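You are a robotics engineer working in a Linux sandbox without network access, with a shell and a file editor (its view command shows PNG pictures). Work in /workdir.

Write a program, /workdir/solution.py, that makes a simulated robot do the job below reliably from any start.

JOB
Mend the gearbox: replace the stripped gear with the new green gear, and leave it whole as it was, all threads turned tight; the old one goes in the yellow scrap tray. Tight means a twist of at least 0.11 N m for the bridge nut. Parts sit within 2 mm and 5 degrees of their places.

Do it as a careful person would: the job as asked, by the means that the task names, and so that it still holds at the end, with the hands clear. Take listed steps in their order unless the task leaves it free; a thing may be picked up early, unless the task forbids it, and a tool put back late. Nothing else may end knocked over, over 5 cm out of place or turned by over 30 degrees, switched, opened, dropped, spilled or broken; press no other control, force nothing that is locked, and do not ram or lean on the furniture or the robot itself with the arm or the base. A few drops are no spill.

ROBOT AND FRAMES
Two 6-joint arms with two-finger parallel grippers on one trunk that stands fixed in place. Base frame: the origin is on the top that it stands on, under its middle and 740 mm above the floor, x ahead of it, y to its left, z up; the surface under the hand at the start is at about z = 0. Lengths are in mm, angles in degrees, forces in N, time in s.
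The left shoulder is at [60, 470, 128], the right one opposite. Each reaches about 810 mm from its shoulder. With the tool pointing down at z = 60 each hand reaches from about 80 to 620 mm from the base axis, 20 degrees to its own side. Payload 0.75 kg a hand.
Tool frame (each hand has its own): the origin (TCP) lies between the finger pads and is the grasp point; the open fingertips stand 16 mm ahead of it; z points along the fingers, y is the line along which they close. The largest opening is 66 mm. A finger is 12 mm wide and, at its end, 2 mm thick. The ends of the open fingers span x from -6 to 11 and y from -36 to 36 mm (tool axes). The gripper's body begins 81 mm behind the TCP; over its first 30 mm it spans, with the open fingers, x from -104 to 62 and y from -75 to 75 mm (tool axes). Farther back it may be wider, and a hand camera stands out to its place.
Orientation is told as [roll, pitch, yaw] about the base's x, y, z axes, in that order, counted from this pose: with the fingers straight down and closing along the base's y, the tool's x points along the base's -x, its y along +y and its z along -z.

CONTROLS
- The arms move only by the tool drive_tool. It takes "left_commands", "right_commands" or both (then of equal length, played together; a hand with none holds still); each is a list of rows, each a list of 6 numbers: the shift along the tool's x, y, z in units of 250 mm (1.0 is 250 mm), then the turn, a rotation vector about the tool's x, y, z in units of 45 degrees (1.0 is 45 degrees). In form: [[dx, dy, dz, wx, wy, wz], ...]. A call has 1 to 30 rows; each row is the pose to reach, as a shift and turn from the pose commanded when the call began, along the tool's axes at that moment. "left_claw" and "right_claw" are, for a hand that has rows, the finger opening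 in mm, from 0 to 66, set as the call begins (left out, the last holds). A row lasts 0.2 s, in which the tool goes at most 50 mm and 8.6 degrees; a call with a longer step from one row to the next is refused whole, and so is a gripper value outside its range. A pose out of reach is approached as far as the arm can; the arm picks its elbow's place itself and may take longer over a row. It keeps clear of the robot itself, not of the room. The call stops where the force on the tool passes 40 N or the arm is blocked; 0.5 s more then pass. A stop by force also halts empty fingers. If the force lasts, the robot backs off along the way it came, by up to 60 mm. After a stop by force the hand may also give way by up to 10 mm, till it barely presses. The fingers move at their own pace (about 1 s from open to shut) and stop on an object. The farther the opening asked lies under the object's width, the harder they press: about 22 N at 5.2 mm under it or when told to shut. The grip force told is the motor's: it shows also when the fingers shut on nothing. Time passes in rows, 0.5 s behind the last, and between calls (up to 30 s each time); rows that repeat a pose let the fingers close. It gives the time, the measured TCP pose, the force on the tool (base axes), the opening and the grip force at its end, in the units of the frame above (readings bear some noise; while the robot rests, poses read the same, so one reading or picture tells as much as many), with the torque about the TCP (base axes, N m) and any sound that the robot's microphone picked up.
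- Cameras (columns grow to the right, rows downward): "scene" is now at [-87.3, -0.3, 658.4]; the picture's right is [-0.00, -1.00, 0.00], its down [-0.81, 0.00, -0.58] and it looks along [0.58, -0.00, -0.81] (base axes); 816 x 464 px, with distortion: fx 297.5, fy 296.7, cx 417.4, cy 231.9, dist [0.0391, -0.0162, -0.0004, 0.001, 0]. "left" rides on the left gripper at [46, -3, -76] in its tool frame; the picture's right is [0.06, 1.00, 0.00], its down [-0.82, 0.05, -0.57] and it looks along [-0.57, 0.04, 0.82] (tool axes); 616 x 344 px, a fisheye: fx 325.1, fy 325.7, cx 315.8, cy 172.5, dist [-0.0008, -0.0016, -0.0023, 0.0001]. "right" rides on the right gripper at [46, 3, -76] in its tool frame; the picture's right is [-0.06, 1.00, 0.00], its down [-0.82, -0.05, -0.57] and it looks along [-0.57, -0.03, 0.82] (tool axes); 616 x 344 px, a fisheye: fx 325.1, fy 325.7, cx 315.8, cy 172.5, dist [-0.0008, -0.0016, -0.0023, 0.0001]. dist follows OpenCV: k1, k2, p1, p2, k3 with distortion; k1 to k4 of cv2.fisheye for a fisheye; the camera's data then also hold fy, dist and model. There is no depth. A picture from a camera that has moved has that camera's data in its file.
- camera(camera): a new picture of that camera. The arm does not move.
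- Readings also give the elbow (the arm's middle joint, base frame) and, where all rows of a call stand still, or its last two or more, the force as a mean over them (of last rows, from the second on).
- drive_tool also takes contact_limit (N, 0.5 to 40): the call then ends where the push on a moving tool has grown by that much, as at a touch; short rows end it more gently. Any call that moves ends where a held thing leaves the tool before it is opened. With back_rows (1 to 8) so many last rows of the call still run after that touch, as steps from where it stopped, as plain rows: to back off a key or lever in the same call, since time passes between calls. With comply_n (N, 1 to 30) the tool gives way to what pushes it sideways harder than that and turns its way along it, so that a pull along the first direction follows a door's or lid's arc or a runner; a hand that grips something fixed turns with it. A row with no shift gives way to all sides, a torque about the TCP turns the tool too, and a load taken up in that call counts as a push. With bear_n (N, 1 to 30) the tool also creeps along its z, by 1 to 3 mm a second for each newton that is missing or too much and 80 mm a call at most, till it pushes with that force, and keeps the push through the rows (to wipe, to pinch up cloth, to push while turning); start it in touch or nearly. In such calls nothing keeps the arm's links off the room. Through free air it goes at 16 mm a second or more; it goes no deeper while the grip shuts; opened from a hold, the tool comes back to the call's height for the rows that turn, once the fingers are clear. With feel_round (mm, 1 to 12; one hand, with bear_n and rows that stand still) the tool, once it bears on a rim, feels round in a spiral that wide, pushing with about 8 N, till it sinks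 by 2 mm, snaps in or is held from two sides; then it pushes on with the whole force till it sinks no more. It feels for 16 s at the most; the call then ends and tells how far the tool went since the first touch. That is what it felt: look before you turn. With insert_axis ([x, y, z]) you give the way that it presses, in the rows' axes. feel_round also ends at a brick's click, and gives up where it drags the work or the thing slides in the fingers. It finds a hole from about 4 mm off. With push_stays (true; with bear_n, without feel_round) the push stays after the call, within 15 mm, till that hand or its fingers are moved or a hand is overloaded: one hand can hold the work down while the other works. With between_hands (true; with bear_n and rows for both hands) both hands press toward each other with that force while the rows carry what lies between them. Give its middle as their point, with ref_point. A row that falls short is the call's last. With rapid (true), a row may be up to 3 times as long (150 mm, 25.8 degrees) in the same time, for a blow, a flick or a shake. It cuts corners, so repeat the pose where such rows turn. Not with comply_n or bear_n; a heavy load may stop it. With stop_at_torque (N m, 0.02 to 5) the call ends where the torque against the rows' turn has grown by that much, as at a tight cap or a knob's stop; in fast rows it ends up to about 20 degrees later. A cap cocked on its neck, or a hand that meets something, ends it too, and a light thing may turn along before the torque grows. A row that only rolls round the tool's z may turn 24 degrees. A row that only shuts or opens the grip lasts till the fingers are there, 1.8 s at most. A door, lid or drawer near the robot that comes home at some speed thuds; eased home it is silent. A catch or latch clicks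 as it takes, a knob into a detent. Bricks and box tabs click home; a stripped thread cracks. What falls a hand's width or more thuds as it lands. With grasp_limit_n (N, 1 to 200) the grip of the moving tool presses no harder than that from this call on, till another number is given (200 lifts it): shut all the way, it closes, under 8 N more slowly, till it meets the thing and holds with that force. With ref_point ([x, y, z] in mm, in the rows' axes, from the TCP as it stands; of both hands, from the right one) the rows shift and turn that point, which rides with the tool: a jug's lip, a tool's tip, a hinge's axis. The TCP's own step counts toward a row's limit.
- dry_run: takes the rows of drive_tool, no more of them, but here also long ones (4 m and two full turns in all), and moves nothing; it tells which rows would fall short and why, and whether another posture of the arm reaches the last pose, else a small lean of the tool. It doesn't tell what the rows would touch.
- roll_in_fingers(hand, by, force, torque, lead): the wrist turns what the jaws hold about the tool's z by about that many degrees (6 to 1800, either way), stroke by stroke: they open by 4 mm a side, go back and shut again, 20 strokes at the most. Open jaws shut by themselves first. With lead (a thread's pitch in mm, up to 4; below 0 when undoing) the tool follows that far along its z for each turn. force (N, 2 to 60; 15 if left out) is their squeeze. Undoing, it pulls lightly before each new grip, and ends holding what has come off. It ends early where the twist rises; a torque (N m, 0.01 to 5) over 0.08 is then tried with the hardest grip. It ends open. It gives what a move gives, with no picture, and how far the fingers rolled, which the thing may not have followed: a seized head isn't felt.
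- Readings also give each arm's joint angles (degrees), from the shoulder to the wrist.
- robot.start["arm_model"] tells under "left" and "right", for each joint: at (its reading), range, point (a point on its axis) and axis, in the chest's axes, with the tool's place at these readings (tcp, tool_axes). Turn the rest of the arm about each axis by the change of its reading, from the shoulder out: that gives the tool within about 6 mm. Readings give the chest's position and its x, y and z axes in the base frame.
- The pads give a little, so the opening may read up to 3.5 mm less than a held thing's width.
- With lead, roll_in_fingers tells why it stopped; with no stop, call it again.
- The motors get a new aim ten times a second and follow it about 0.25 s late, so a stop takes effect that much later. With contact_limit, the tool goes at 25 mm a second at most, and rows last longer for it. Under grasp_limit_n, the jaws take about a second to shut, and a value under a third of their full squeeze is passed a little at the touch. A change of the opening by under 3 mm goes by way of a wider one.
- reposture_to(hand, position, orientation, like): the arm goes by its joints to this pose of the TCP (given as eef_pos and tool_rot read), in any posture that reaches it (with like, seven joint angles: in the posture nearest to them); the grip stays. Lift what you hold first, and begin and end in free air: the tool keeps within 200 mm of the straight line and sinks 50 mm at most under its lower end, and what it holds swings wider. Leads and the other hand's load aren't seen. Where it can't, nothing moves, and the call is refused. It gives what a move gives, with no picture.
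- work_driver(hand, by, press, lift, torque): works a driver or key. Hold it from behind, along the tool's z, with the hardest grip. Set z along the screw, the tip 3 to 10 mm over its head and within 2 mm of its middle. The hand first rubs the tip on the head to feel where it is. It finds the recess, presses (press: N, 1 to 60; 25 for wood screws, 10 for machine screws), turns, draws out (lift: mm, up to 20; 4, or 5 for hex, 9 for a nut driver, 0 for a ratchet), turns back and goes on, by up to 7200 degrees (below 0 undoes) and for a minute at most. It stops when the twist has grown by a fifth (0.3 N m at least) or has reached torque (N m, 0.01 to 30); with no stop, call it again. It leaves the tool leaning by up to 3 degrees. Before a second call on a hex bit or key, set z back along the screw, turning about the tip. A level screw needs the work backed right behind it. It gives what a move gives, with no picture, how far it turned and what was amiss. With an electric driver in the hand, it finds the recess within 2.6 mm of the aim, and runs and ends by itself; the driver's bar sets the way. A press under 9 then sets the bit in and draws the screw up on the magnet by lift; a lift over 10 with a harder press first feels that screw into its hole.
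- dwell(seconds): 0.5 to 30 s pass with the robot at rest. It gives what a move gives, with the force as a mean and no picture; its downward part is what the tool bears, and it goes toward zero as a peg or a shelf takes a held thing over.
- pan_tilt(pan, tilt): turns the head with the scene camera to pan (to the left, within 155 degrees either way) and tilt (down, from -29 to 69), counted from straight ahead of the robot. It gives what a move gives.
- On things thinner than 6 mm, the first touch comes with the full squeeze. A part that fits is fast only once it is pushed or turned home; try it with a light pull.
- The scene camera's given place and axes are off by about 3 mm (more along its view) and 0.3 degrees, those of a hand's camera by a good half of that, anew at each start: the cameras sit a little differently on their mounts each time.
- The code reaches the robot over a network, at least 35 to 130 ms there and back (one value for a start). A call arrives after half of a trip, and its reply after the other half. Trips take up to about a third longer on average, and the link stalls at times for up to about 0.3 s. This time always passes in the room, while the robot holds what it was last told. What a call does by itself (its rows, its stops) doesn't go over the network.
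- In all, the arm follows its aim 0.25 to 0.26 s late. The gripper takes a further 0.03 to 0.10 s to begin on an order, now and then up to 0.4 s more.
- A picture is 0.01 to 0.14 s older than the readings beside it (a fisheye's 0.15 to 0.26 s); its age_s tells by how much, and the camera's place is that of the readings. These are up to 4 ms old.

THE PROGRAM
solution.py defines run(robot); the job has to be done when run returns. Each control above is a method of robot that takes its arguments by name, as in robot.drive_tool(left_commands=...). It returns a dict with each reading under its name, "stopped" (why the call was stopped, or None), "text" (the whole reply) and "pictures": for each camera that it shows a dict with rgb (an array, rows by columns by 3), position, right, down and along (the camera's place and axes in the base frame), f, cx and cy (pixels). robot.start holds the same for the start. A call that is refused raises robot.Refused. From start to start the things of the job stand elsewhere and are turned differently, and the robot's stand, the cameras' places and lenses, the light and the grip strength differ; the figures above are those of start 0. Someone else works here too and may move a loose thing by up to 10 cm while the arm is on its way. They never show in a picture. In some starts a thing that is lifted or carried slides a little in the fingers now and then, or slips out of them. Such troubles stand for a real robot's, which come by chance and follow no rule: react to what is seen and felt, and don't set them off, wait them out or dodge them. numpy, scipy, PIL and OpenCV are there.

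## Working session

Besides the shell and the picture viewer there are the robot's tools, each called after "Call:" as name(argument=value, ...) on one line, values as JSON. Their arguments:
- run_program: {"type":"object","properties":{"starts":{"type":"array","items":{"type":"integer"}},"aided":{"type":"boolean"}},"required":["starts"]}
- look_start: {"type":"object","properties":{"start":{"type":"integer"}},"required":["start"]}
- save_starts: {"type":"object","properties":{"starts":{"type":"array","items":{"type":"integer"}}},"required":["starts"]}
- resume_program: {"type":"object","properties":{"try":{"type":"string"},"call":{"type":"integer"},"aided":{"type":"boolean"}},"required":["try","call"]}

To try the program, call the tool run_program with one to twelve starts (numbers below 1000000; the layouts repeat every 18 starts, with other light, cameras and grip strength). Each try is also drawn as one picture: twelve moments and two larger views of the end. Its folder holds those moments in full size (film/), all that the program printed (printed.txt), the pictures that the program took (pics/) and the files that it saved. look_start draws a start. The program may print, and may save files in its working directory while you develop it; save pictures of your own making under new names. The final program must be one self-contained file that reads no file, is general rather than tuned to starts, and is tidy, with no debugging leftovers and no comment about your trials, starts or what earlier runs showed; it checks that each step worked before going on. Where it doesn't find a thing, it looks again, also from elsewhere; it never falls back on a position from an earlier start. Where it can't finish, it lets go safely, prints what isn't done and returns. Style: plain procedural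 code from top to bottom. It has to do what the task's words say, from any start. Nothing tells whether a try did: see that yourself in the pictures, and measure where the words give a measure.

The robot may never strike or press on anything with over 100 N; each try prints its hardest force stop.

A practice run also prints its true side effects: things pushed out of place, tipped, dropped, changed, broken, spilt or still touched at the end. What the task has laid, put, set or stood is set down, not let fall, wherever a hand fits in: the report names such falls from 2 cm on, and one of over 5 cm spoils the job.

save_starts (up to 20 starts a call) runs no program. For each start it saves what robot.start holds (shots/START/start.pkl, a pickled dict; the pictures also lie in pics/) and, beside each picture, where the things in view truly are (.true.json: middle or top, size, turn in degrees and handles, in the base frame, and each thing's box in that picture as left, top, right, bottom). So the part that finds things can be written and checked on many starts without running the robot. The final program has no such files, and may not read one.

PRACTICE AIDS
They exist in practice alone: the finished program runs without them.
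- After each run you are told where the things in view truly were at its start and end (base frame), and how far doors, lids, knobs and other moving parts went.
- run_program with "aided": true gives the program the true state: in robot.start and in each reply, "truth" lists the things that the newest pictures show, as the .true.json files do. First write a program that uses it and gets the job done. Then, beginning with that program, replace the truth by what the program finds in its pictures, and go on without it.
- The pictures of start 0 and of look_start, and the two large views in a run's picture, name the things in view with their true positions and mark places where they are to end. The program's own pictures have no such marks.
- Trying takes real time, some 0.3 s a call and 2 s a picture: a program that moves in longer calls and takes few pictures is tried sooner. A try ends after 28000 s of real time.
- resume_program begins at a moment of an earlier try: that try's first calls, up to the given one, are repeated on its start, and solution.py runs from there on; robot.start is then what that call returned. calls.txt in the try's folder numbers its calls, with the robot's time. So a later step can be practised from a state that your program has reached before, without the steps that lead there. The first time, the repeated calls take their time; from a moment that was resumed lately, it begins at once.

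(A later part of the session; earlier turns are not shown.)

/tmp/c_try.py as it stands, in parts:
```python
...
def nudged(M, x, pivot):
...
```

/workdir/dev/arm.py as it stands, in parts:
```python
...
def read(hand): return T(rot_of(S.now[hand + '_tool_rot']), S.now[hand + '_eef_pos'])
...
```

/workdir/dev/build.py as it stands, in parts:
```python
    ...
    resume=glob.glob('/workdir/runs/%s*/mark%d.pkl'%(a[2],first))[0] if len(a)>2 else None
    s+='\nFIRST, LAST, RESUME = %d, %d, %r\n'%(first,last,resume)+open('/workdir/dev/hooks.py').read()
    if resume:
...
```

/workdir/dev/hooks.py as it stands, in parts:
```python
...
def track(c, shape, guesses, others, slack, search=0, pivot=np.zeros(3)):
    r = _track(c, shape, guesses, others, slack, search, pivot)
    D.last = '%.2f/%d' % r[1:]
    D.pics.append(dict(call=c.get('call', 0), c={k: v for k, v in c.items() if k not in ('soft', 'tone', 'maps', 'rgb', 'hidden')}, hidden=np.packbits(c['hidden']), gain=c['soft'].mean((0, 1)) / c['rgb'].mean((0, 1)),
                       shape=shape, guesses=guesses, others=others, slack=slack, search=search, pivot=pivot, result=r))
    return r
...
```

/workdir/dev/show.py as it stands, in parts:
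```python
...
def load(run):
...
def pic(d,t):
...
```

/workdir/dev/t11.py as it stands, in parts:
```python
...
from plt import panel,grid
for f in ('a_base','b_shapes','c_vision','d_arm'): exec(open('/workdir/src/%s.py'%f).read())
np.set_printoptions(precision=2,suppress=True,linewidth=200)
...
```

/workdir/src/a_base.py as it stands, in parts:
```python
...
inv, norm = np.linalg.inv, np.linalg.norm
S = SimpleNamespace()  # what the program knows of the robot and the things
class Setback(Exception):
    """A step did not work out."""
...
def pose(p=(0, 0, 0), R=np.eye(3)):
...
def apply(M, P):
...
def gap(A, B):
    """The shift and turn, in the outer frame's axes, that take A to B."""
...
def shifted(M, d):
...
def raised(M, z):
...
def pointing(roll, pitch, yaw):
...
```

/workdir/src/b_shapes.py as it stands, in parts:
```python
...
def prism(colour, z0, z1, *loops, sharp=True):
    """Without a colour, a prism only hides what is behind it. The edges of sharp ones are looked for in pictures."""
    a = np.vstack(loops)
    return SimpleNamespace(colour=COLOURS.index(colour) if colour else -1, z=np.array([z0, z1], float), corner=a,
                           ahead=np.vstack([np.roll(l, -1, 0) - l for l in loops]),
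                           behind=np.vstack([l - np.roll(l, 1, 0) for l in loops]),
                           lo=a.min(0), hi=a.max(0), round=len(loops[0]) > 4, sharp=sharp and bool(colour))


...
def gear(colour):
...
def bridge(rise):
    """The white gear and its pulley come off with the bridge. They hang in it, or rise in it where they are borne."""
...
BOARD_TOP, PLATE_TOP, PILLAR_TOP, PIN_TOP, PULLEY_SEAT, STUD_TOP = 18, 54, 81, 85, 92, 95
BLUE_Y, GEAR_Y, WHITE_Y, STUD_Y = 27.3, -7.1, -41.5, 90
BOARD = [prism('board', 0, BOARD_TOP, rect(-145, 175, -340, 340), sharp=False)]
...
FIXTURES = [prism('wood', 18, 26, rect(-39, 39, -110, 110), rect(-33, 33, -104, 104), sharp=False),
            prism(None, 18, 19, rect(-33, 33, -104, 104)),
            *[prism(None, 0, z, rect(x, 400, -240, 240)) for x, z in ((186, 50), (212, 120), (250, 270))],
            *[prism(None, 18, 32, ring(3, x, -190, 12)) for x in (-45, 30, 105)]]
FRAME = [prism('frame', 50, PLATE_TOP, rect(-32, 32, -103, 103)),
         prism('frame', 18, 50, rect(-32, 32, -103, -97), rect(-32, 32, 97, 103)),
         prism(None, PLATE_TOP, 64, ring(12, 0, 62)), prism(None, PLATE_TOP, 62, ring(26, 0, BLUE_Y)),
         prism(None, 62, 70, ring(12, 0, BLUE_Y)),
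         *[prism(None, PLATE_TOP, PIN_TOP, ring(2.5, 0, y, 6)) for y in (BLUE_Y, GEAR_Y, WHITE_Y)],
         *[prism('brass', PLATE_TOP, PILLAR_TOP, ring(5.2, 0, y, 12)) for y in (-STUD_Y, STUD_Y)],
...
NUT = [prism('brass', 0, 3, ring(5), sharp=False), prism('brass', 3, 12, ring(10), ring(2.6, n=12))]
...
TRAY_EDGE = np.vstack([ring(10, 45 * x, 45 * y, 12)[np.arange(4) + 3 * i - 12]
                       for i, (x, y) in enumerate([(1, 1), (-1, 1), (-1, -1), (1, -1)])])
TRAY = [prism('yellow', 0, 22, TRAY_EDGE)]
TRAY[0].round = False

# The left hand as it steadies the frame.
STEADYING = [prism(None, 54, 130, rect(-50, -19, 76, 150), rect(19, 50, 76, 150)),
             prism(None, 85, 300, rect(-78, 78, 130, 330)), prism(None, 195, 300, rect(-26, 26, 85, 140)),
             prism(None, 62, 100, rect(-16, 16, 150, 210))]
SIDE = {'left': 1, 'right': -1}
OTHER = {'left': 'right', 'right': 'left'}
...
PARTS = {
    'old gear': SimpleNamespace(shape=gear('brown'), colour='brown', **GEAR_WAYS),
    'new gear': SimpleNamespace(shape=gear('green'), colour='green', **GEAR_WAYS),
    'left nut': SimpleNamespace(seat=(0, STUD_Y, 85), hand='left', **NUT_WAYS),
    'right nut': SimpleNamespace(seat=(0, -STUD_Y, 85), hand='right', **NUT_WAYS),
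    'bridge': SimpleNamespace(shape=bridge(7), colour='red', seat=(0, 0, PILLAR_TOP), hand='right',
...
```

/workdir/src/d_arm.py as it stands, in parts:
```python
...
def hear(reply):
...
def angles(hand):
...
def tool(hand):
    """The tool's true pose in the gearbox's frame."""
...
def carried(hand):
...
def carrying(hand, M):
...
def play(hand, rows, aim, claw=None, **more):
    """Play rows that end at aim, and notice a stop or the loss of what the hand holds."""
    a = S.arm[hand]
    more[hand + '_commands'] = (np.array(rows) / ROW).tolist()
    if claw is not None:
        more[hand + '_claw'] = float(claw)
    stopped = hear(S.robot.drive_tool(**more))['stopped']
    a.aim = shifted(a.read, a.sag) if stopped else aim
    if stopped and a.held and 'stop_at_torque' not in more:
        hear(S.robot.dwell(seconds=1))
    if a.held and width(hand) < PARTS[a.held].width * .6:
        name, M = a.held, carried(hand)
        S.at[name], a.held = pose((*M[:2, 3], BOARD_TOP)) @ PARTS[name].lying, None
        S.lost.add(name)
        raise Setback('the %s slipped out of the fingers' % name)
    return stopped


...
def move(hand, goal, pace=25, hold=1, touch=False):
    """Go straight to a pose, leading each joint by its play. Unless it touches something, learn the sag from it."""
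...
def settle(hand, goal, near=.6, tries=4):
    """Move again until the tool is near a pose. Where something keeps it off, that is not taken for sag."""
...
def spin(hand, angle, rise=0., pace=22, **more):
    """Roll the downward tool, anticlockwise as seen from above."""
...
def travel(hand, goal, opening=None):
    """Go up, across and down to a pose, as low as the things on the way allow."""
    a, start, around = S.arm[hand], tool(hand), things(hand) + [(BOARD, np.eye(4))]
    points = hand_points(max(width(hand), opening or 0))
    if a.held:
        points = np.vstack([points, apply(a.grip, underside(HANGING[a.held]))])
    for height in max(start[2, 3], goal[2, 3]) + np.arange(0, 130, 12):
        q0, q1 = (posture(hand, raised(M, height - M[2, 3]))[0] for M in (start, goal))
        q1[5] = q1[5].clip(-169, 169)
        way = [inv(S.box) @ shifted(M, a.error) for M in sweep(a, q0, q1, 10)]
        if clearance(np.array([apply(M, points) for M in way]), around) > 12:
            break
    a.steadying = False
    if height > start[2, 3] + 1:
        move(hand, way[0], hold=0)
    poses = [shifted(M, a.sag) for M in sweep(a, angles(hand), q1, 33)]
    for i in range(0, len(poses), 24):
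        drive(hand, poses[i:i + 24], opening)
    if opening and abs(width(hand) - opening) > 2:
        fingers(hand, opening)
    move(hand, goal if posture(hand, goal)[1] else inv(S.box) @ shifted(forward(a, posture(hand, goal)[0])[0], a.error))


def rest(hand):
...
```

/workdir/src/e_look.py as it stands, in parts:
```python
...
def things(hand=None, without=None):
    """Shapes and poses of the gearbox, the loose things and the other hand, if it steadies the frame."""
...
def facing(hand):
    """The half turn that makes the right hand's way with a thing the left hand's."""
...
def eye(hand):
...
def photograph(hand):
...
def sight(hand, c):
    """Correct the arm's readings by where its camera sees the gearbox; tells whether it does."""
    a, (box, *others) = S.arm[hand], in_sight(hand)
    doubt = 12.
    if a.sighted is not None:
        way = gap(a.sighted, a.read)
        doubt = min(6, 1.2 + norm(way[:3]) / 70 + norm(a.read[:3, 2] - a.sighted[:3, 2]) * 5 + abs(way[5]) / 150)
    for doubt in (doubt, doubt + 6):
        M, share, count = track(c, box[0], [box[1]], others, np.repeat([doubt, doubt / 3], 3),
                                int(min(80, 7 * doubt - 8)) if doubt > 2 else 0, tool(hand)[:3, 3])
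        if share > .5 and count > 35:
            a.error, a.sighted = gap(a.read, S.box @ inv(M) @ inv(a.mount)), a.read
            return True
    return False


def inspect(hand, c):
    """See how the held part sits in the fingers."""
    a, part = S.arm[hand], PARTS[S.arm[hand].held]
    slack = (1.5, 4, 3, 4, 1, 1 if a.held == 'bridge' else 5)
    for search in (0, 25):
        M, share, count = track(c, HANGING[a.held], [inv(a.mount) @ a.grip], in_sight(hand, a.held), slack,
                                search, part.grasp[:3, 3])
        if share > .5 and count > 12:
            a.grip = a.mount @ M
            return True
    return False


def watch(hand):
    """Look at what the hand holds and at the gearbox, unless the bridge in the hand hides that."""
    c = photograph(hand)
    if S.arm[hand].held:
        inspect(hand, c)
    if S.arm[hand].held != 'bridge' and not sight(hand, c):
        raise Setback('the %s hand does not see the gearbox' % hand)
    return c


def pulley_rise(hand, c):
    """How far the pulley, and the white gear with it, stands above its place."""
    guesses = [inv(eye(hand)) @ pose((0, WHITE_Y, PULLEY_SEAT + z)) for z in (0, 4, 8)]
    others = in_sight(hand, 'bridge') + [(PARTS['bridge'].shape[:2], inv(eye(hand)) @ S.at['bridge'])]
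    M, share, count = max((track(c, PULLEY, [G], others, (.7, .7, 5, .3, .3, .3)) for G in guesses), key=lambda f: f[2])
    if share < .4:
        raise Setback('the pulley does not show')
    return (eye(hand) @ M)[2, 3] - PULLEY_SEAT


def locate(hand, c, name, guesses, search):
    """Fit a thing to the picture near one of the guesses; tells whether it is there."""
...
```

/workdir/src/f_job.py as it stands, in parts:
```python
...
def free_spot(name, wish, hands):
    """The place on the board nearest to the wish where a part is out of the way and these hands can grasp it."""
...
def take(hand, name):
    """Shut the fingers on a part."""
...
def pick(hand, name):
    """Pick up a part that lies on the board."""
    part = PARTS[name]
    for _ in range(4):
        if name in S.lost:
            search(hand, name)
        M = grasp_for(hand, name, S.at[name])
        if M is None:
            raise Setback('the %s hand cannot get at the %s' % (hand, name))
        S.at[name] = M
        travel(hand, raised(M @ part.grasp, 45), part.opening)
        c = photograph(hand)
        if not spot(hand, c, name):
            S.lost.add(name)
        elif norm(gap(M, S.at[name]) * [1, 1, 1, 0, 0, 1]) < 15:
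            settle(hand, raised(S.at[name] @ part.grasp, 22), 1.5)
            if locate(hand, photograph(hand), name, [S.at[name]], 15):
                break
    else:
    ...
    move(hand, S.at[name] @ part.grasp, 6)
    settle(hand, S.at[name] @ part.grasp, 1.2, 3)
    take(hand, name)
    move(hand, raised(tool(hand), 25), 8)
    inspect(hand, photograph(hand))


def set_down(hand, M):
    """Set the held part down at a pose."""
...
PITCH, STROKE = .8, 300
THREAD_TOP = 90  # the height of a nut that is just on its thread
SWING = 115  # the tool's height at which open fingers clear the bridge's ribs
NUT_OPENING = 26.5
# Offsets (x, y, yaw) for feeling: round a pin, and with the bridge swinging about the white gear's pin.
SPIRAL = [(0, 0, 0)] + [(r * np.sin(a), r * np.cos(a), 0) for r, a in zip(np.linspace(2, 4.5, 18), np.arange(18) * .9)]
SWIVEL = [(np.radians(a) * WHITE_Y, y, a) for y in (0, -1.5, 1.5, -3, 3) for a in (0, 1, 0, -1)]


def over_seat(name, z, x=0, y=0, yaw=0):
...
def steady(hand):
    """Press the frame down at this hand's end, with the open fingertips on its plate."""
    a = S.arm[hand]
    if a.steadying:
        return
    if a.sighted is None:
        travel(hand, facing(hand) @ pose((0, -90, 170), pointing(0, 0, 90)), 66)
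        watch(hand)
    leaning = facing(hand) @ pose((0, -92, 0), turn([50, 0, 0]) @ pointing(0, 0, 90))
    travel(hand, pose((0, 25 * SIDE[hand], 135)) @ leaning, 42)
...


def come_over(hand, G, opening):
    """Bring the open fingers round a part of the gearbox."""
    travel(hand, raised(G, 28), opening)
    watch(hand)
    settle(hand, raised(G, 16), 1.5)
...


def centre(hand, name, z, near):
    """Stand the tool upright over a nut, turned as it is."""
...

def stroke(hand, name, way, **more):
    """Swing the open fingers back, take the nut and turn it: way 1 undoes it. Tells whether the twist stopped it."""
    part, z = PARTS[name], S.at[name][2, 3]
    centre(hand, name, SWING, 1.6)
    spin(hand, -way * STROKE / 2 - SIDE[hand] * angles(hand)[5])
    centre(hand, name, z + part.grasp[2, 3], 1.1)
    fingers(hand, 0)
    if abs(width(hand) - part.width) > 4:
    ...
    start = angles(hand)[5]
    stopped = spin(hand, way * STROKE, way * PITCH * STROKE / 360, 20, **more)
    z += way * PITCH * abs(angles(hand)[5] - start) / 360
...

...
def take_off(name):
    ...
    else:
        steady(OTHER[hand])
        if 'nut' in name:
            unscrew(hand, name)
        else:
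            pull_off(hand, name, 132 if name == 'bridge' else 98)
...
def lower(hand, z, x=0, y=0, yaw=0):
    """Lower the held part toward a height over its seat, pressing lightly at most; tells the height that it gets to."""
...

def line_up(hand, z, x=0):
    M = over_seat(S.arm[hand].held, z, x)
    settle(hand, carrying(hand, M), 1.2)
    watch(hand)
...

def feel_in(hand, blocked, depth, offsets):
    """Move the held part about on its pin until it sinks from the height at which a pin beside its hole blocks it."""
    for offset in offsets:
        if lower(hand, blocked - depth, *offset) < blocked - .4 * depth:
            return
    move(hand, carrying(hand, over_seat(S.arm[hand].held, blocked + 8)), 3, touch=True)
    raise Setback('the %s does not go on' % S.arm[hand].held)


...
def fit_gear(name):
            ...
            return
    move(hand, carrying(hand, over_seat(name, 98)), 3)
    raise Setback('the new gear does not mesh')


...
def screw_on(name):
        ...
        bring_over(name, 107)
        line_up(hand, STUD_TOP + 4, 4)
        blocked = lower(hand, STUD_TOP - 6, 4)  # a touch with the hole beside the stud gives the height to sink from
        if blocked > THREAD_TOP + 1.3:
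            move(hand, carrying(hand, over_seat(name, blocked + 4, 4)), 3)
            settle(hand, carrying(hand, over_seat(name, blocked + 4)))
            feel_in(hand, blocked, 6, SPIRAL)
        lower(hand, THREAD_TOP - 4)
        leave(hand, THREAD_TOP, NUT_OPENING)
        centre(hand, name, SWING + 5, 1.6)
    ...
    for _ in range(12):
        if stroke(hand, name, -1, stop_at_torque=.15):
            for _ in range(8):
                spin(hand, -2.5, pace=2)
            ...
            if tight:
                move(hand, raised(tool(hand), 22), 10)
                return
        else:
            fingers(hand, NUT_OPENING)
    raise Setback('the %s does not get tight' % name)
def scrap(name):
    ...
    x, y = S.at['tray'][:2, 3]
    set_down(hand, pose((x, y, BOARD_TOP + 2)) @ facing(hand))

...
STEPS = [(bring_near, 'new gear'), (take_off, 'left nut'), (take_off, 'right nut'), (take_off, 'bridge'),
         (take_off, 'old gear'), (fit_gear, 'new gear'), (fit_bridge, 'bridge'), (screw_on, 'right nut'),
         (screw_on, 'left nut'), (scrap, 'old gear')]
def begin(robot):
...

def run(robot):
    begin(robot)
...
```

View /workdir/pics/m.png

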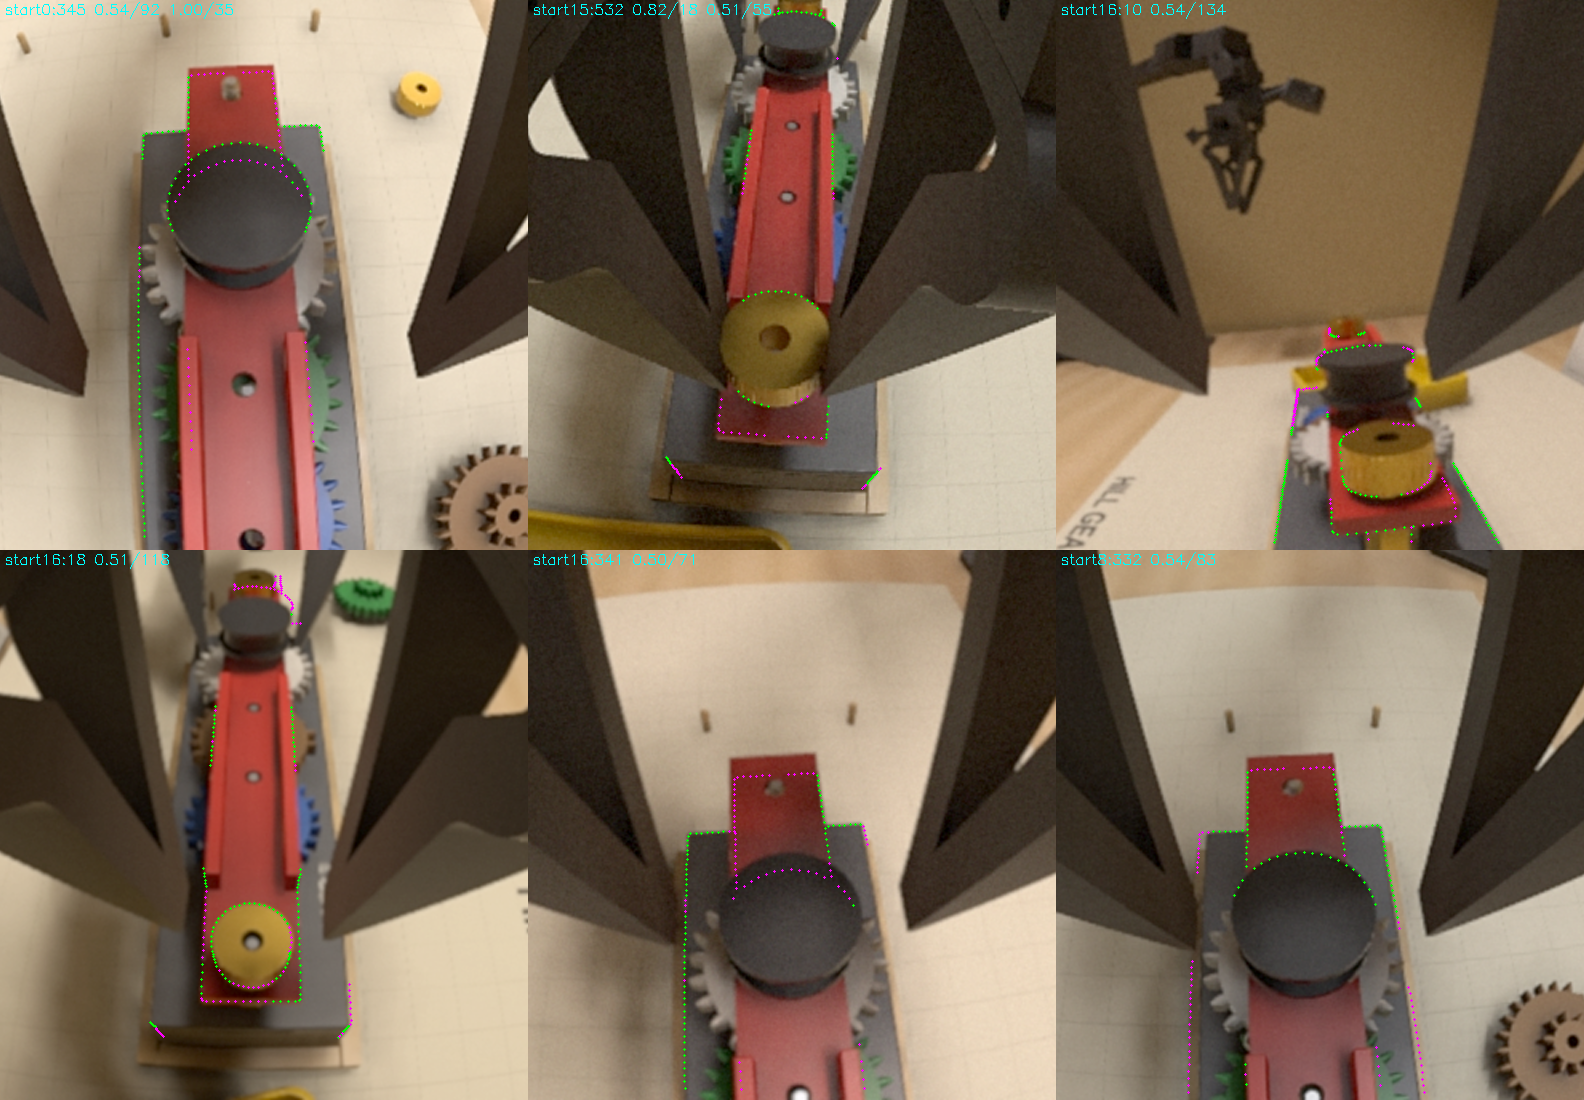

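```bash
cd /workdir && python3 dev/pick.py 024_start0:641 024_start0:644 024_start0:649 -c 3 -s 1.5 -w 400; cat runs/024_start0/printed.txt | tail -20 | cut -c1-300; ls runs/024_start0
```

```text
Setback: the left hand does not see the gearbox
Setback: something is in the way of the right hand
Setback: something is in the way of the left hand
time 913 calls 652
calls.txt
film
film.png
mark0.pkl
mark1.pkl
mark2.pkl
mark3.pkl
mark4.pkl
mark5.pkl
mark6.pkl
mark7.pkl
mark8.pkl
mark9.pkl
moves.pkl
pics
printed.txt
solution.py
trace.txt
tracks.pkl
```

View /workdir/pics/m.png

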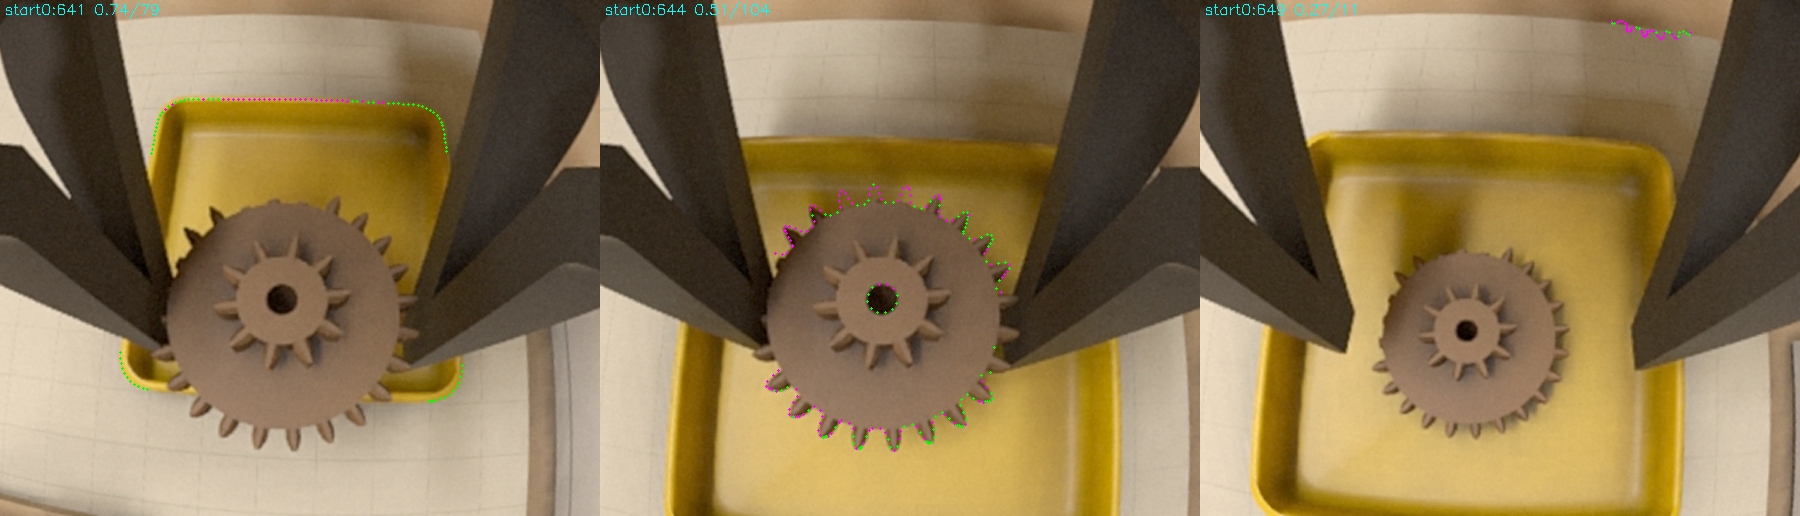

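```bash
cd /workdir && cp -r src src_024 && python3 - <<'E'
import re
def sub(f,a,b):
    s=open(f).read(); assert s.count(a)==1,(f,a,s.count(a)); open(f,'w').write(s.replace(a,b))
B,C,D,E,F=('src/%s.py'%n for n in ('b_shapes','c_vision','d_arm','e_look','f_job'))
sub(B,"""TRAY = [prism('yellow', 0, 22, TRAY_EDGE)]
TRAY[0].round = False
""","""TRAY = [prism('yellow', 0, 22, TRAY_EDGE, TRAY_EDGE * .95), prism('yellow', 0, 4, TRAY_EDGE, sharp=False)]
""")
sub(B,"round=len(loops[0]) > 4,","round=np.ptp(norm(loops[0] - loops[0].mean(0), axis=1)) < 5 and len(a) > 4 * len(loops),")
sub(D,"""    stopped = hear(S.robot.drive_tool(**more))['stopped']
""","""    try:
        stopped = hear(S.robot.drive_tool(**more))['stopped']
    except S.robot.Refused as why:
        raise Setback('a move of the %s hand was refused: %s' % (hand, why))
""")
sub(D,"""    a, start, around = S.arm[hand], tool(hand), things(hand) + [(BOARD, np.eye(4))]
""","""    a = S.arm[hand]
    if a.steadying:  # a stop of the other hand may have changed this one's aim
        move(hand, raised(tool(hand), 25), touch=True)
        a.aim, a.steadying = shifted(a.read, a.sag), False
    start, around = tool(hand), things(hand) + [(BOARD, np.eye(4))]
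""")
sub(D,"""    a.steadying = False
    if height >""","""    if height >""")
sub(E,"""    for doubt in (doubt, doubt + 6):
        M, share, count = track(c, box[0], [box[1]], others, np.repeat([doubt, doubt / 3], 3),
                                int(min(80, 7 * doubt - 8)) if doubt > 2 else 0, tool(hand)[:3, 3])
        if share > .5 and count > 35:
            a.error, a.sighted = gap(a.read, S.box @ inv(M) @ inv(a.mount)), a.read
            return True
    return False
""","""    pivot = tool(hand)[:3, 3]
    for doubt in (doubt, doubt + 6):
        slack, fits = np.repeat([doubt, doubt / 3], 3), []
        for yaw in (0, -4, 4) if doubt > 7 else (0,):
            fit = track(c, box[0], [nudged(box[1], np.array([0, 0, 0, 0, 0, yaw]), pivot)], others, slack,
                        int(min(80, 7 * doubt - 8)) if doubt > 2 else 0, pivot)
            fits.append(track(c, box[0], fit[:1], others, slack, 0, pivot) if doubt > 2 and fit[1] < .7 else fit)
        M, share, count = max(fits, key=lambda f: f[1] * f[2])
        if share > .44 and count > 35:
            a.error, a.sighted = gap(a.read, S.box @ inv(M) @ inv(a.mount)), a.read
            return True
    return False
""")
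sub(E,"""    if S.arm[hand].held != 'bridge' and not sight(hand, c):
        raise""","""    if S.arm[hand].held != 'bridge' and not sight(hand, c):
        S.arm[hand].sighted = None
        raise""")
sub(E,"""def pulley_rise(""","""def get_bearings(hand):
    \"\"\"Where the hand's error is not known, look at the whole gearbox from well above its end.\"\"\"
    a = S.arm[hand]
    if a.sighted is None:
        travel(hand, facing(hand) @ pose((0, -90, 170), pointing(0, 0, 90)), None if a.held else 66)
        watch(hand)


def pulley_rise(""")
sub(E,"        if share > .5 and count > 12:","        if share > .45 and count > 12:")
sub(F,"""    if a.steadying:
        return
    if a.sighted is None:
        travel(hand, facing(hand) @ pose((0, -90, 170), pointing(0, 0, 90)), 66)
        watch(hand)
""","""    if a.steadying and S.now[hand + '_ft_force'][2] > 4:
        return
    get_bearings(hand)
""")
sub(F,"""    travel(hand, raised(G, 28), opening)
""","""    get_bearings(hand)
    travel(hand, raised(G, 28), opening)
""")
sub(F,"""    steady(OTHER[hand])
    travel(hand, carrying(hand, over_seat(name, height)))
""","""    steady(OTHER[hand])
    get_bearings(hand)
    travel(hand, carrying(hand, over_seat(name, height)))
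""")
sub(F,"""    settle(hand, S.at[name] @ part.grasp, 1.2, 3)
    take(hand, name)
""","""    if not locate(hand, photograph(hand), name, [S.at[name]], 8):
        raise Setback('the %s is not between the fingers' % name)
    settle(hand, S.at[name] @ part.grasp, 1.2, 3)
    take(hand, name)
""")
sub(F,"""# Offsets (x, y, yaw) for feeling: round a pin, and with the bridge swinging about the white gear's pin.
SPIRAL = [(0, 0, 0)] + [(r * np.sin(a), r * np.cos(a), 0) for r, a in zip(np.linspace(2, 4.5, 18), np.arange(18) * .9)]
SWIVEL = [(np.radians(a) * WHITE_Y, y, a) for y in (0, -1.5, 1.5, -3, 3) for a in (0, 1, 0, -1)]
""","""# Offsets (x, y, yaw) to try a part at: round a pin, and with the bridge swung about the white gear's pin.
SPIRAL = [(0, 0, 0)] + [(r * np.sin(a), r * np.cos(a), 0) for r, a in zip(np.linspace(1.7, 3.2, 12), np.arange(12) * 2.4)]
SWIVEL = [(np.radians(a) * WHITE_Y, 0, a) for a in (0, .7, -.7, 1.4, -1.4, 2.1, -2.1)]
""")
sub(F,"""    centre(hand, name, SWING, 1.6)
    spin(hand, -way * STROKE / 2 - SIDE[hand] * angles(hand)[5])
""","""    centre(hand, name, SWING, 1.6)
    spin(hand, -way * STROKE / 2 - SIDE[hand] * angles(hand)[5])
    centre(hand, name, SWING, 1.5)
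""")
sub(F,"def stroke(hand, name, way, **more):","def stroke(hand, name, way, pace=20, **more):")
sub(F,"way * PITCH * STROKE / 360, 20, **more)","way * PITCH * STROKE / 360, pace, **more)")
sub(F,"""    \"\"\"Move the held part about on its pin until it sinks from the height at which a pin beside its hole blocks it.\"\"\"
    for offset in offsets:
        if lower(hand, blocked - depth, *offset) < blocked - .4 * depth:
            return
    move(hand, carrying(hand, over_seat(S.arm[hand].held, blocked + 8)), 3, touch=True)
    raise Setback('the %s does not go on' % S.arm[hand].held)
""","""    \"\"\"Try the held part at one offset after another, till it sinks below the height at which a pin's top blocks it.\"\"\"
    name = S.arm[hand].held
    for offset in offsets:
        above = carrying(hand, over_seat(name, blocked + 3.5, *offset))
        if any(offset):
            move(hand, above, 3, touch=True)
            settle(hand, above, .8, 2)
        z = lower(hand, blocked - depth, *offset)
        if z < blocked - .35 * depth or z < blocked - 1 and lower(hand, z - depth, *offset) < blocked - .35 * depth:
            return
    back_out(hand, blocked + 8, 'does not go on')
""")
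sub(F,"""def feel_in(""","""def back_out(hand, z, why):
    name = S.arm[hand].held
    move(hand, raised(tool(hand), z - carried(hand)[2, 3]), 3, touch=True)
    raise Setback('the %s %s' % (name, why))


def feel_in(""")
sub(F,"""    move(hand, carrying(hand, over_seat(name, 98)), 3)
    raise Setback('the new gear does not mesh')
""","""    back_out(hand, 98, 'does not mesh')
""")
sub(F,"""def line_up(hand, z, x=0):
    M = over_seat(S.arm[hand].held, z, x)
""","""def line_up(hand, z):
    M = over_seat(S.arm[hand].held, z)
""")
sub(F,"""        line_up(hand, STUD_TOP + 4, 4)
        blocked = lower(hand, STUD_TOP - 6, 4)  # a touch with the hole beside the stud gives the height to sink from
        if blocked > THREAD_TOP + 1.3:
            move(hand, carrying(hand, over_seat(name, blocked + 4, 4)), 3)
            settle(hand, carrying(hand, over_seat(name, blocked + 4)))
            feel_in(hand, blocked, 6, SPIRAL)
        lower(hand, THREAD_TOP - 4)
""","""        line_up(hand, STUD_TOP + 5)
        feel_in(hand, STUD_TOP + .3, 6, SPIRAL)
        z = lower(hand, THREAD_TOP - 4)
        if z > THREAD_TOP + 3 or z > THREAD_TOP + 1.8 and norm(carried(hand)[:2, 3] - PARTS[name].seat[:2]) > 3:
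            back_out(hand, STUD_TOP + 8, 'is beside its stud')
""")
sub(F,"""        if stroke(hand, name, -1, stop_at_torque=.15):
""","""        near_seat = S.at[name][2, 3] < PARTS[name].seat[2] + 1.2
        if stroke(hand, name, -1, 10.5 if near_seat else 20, stop_at_torque=.15):
""")
sub(F,"""                move(hand, raised(tool(hand), 22), 10)
                return
""","""                move(hand, raised(tool(hand), 22), 10)
                return
            steady(OTHER[hand])
""")
sub(F,"pose((x, y, BOARD_TOP + 2)) @ facing(hand))","""pose((x, y, BOARD_TOP + 4)) @ facing(hand))
    if name in S.lost or np.abs(apply(inv(S.at['tray']), S.at[name][:3, 3])[:2]).max() > 32:
        raise Setback('the %s does not show in the tray' % name)""")
E
python3 - <<'E'
for f in ('a_base','b_shapes'): exec(open('/workdir/src/%s.py'%f).read())
for n,s in (('FRAME',FRAME),('FIX',FIXTURES),('TRAY',TRAY),('gear',gear('green')),('bridge',bridge(0)),('NUT',NUT),('ST',STEADYING),('BOARD',BOARD)): print(n,[int(p.round) for p in s])
E
```

```text
FRAME [0, 0, 1, 1, 1, 1, 1, 1, 1, 1, 1, 1]
FIX [0, 0, 0, 0, 0, 1, 1, 1]
TRAY [1, 1]
gear [1, 1, 1, 1]
bridge [1, 0, 1, 1, 1, 1]
NUT [1, 1]
ST [0, 0, 0, 0]
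BOARD [0]
```

```bash
cd /workdir && python3 - <<'E'
def sub(f,a,b):
    s=open(f).read(); assert s.count(a)==1,(f,a,s.count(a)); open(f,'w').write(s.replace(a,b))
B,F='src/b_shapes.py','src/f_job.py'
sub(B,"""    a = np.vstack(loops)
""","""    a = np.vstack(loops)
    lo, hi = a.min(0), a.max(0)
""")
sub(B,"""                           lo=a.min(0), hi=a.max(0), round=np.ptp(norm(loops[0] - loops[0].mean(0), axis=1)) < 5 and len(a) > 4 * len(loops), sharp=sharp and bool(colour))""",
"""                           lo=lo, hi=hi, round=norm(2 * a - lo - hi, axis=1).max() < 1.2 * (hi - lo).min(),
                           sharp=sharp and bool(colour))""")
s=open(F).read()
s=s[:s.index('def run(robot):')]+'''def clear_away():
    """Set down whatever the hands still hold and take them out of the way, the steadying one last."""
    for hand in sorted(SIDE, key=lambda h: S.arm[h].steadying):
        for _ in range(3):
            try:
                if S.arm[hand].held:
                    set_down(hand, free_spot(S.arm[hand].held, (-88, 60 * SIDE[hand]), [hand]))
                rest(hand)
                break
            except Setback as why:
                print('Setback:', why)


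def succeeds(step, *args):
    for _ in range(4):
        try:
            step(*args)
            return True
        except Setback as why:
            print('Setback:', why)
    return False


def run(robot):
    begin(robot)
    for i, (step, name) in enumerate(STEPS):
        if not succeeds(step, name):
            print('Not done:', ', '.join('%s %s' % (step.__name__, name) for step, name in STEPS[i:]))
            break
    clear_away()
'''
open(F,'w').write(s)
for f in ('a_base','b_shapes'): exec(open('/workdir/src/%s.py'%f).read())
for n,s in (('FRAME',FRAME),('FIX',FIXTURES),('TRAY',TRAY),('gear',gear('green')),('bridge',bridge(0)),('NUT',NUT),('ST',STEADYING),('BOARD',BOARD)): print(n,[int(p.round) for p in s])
E
sed -i 's/for n in .steady pick set_down search unscrew pull_off feel_in come_over rest bring_near./for n in "steady pick set_down search unscrew pull_off feel_in come_over rest bring_near clear_away"/' dev/hooks.py
python3 - <<'E'
# pulley_rise/sight log the best fit rather than the last one
s=open('/workdir/dev/hooks.py').read()
s=s.replace("    D.last = '%.2f/%d' % r[1:]\n","    key = (c.get('call', 0), len(shape), shape[0].colour)\n    D.last = (D.last + ' ' if getattr(D, 'key', None) == key else '') + '%.2f/%d' % r[1:]; D.key = key\n")
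open('/workdir/dev/hooks.py','w').write(s)
E
python3 dev/build.py && python3 - <<'E'
# offline: the failed first sight of start 3 with the new multi-start
import sys; sys.path.insert(0,'/workdir/dev')
from show import *
import time
for run,call in (('024_start3',18),('024_start0',21),('024_start16',18),('024_start16',10)):
    d,T=load(run); t=[t for t in T if t['call']==call][0]; c=pic(d,t); t0=time.time(); out=[]
    for yaw in (0,-4,4):
        f=track(c,t['shape'],[nudged(t['guesses'][0],np.array([0,0,0,0,0,yaw]),t['pivot'])],t['others'],t['slack'],t['search'],t['pivot'])
        g=track(c,t['shape'],f[:1],t['others'],t['slack'],0,t['pivot']); out.append('%.2f/%d>%.2f/%d'%(f[1:]+g[1:]))
    print(run,call,out,'%.1f s'%(time.time()-t0))
E
```

```text
FRAME [0, 0, 1, 1, 1, 1, 1, 1, 1, 1, 1, 1]
FIX [0, 0, 0, 0, 0, 1, 1, 1]
TRAY [0, 0]
gear [1, 1, 1, 1]
bridge [0, 0, 1, 1, 1, 1]
NUT [1, 1]
ST [0, 0, 0, 0]
BOARD [0]
024_start3 18 ['0.29/81>0.30/84', '0.81/230>0.78/221', '0.19/56>0.21/52'] 1.5 s
024_start0 21 ['0.32/76>0.76/201', '0.25/63>0.77/204', '0.77/203>0.75/198'] 1.4 s
024_start16 18 ['0.50/116>0.59/139', '0.65/151>0.60/142', '0.59/140>0.58/138'] 1.5 s
024_start16 10 ['0.55/135>0.63/154', '0.60/148>0.62/152', '0.08/19>0.50/126'] 1.3 s
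```

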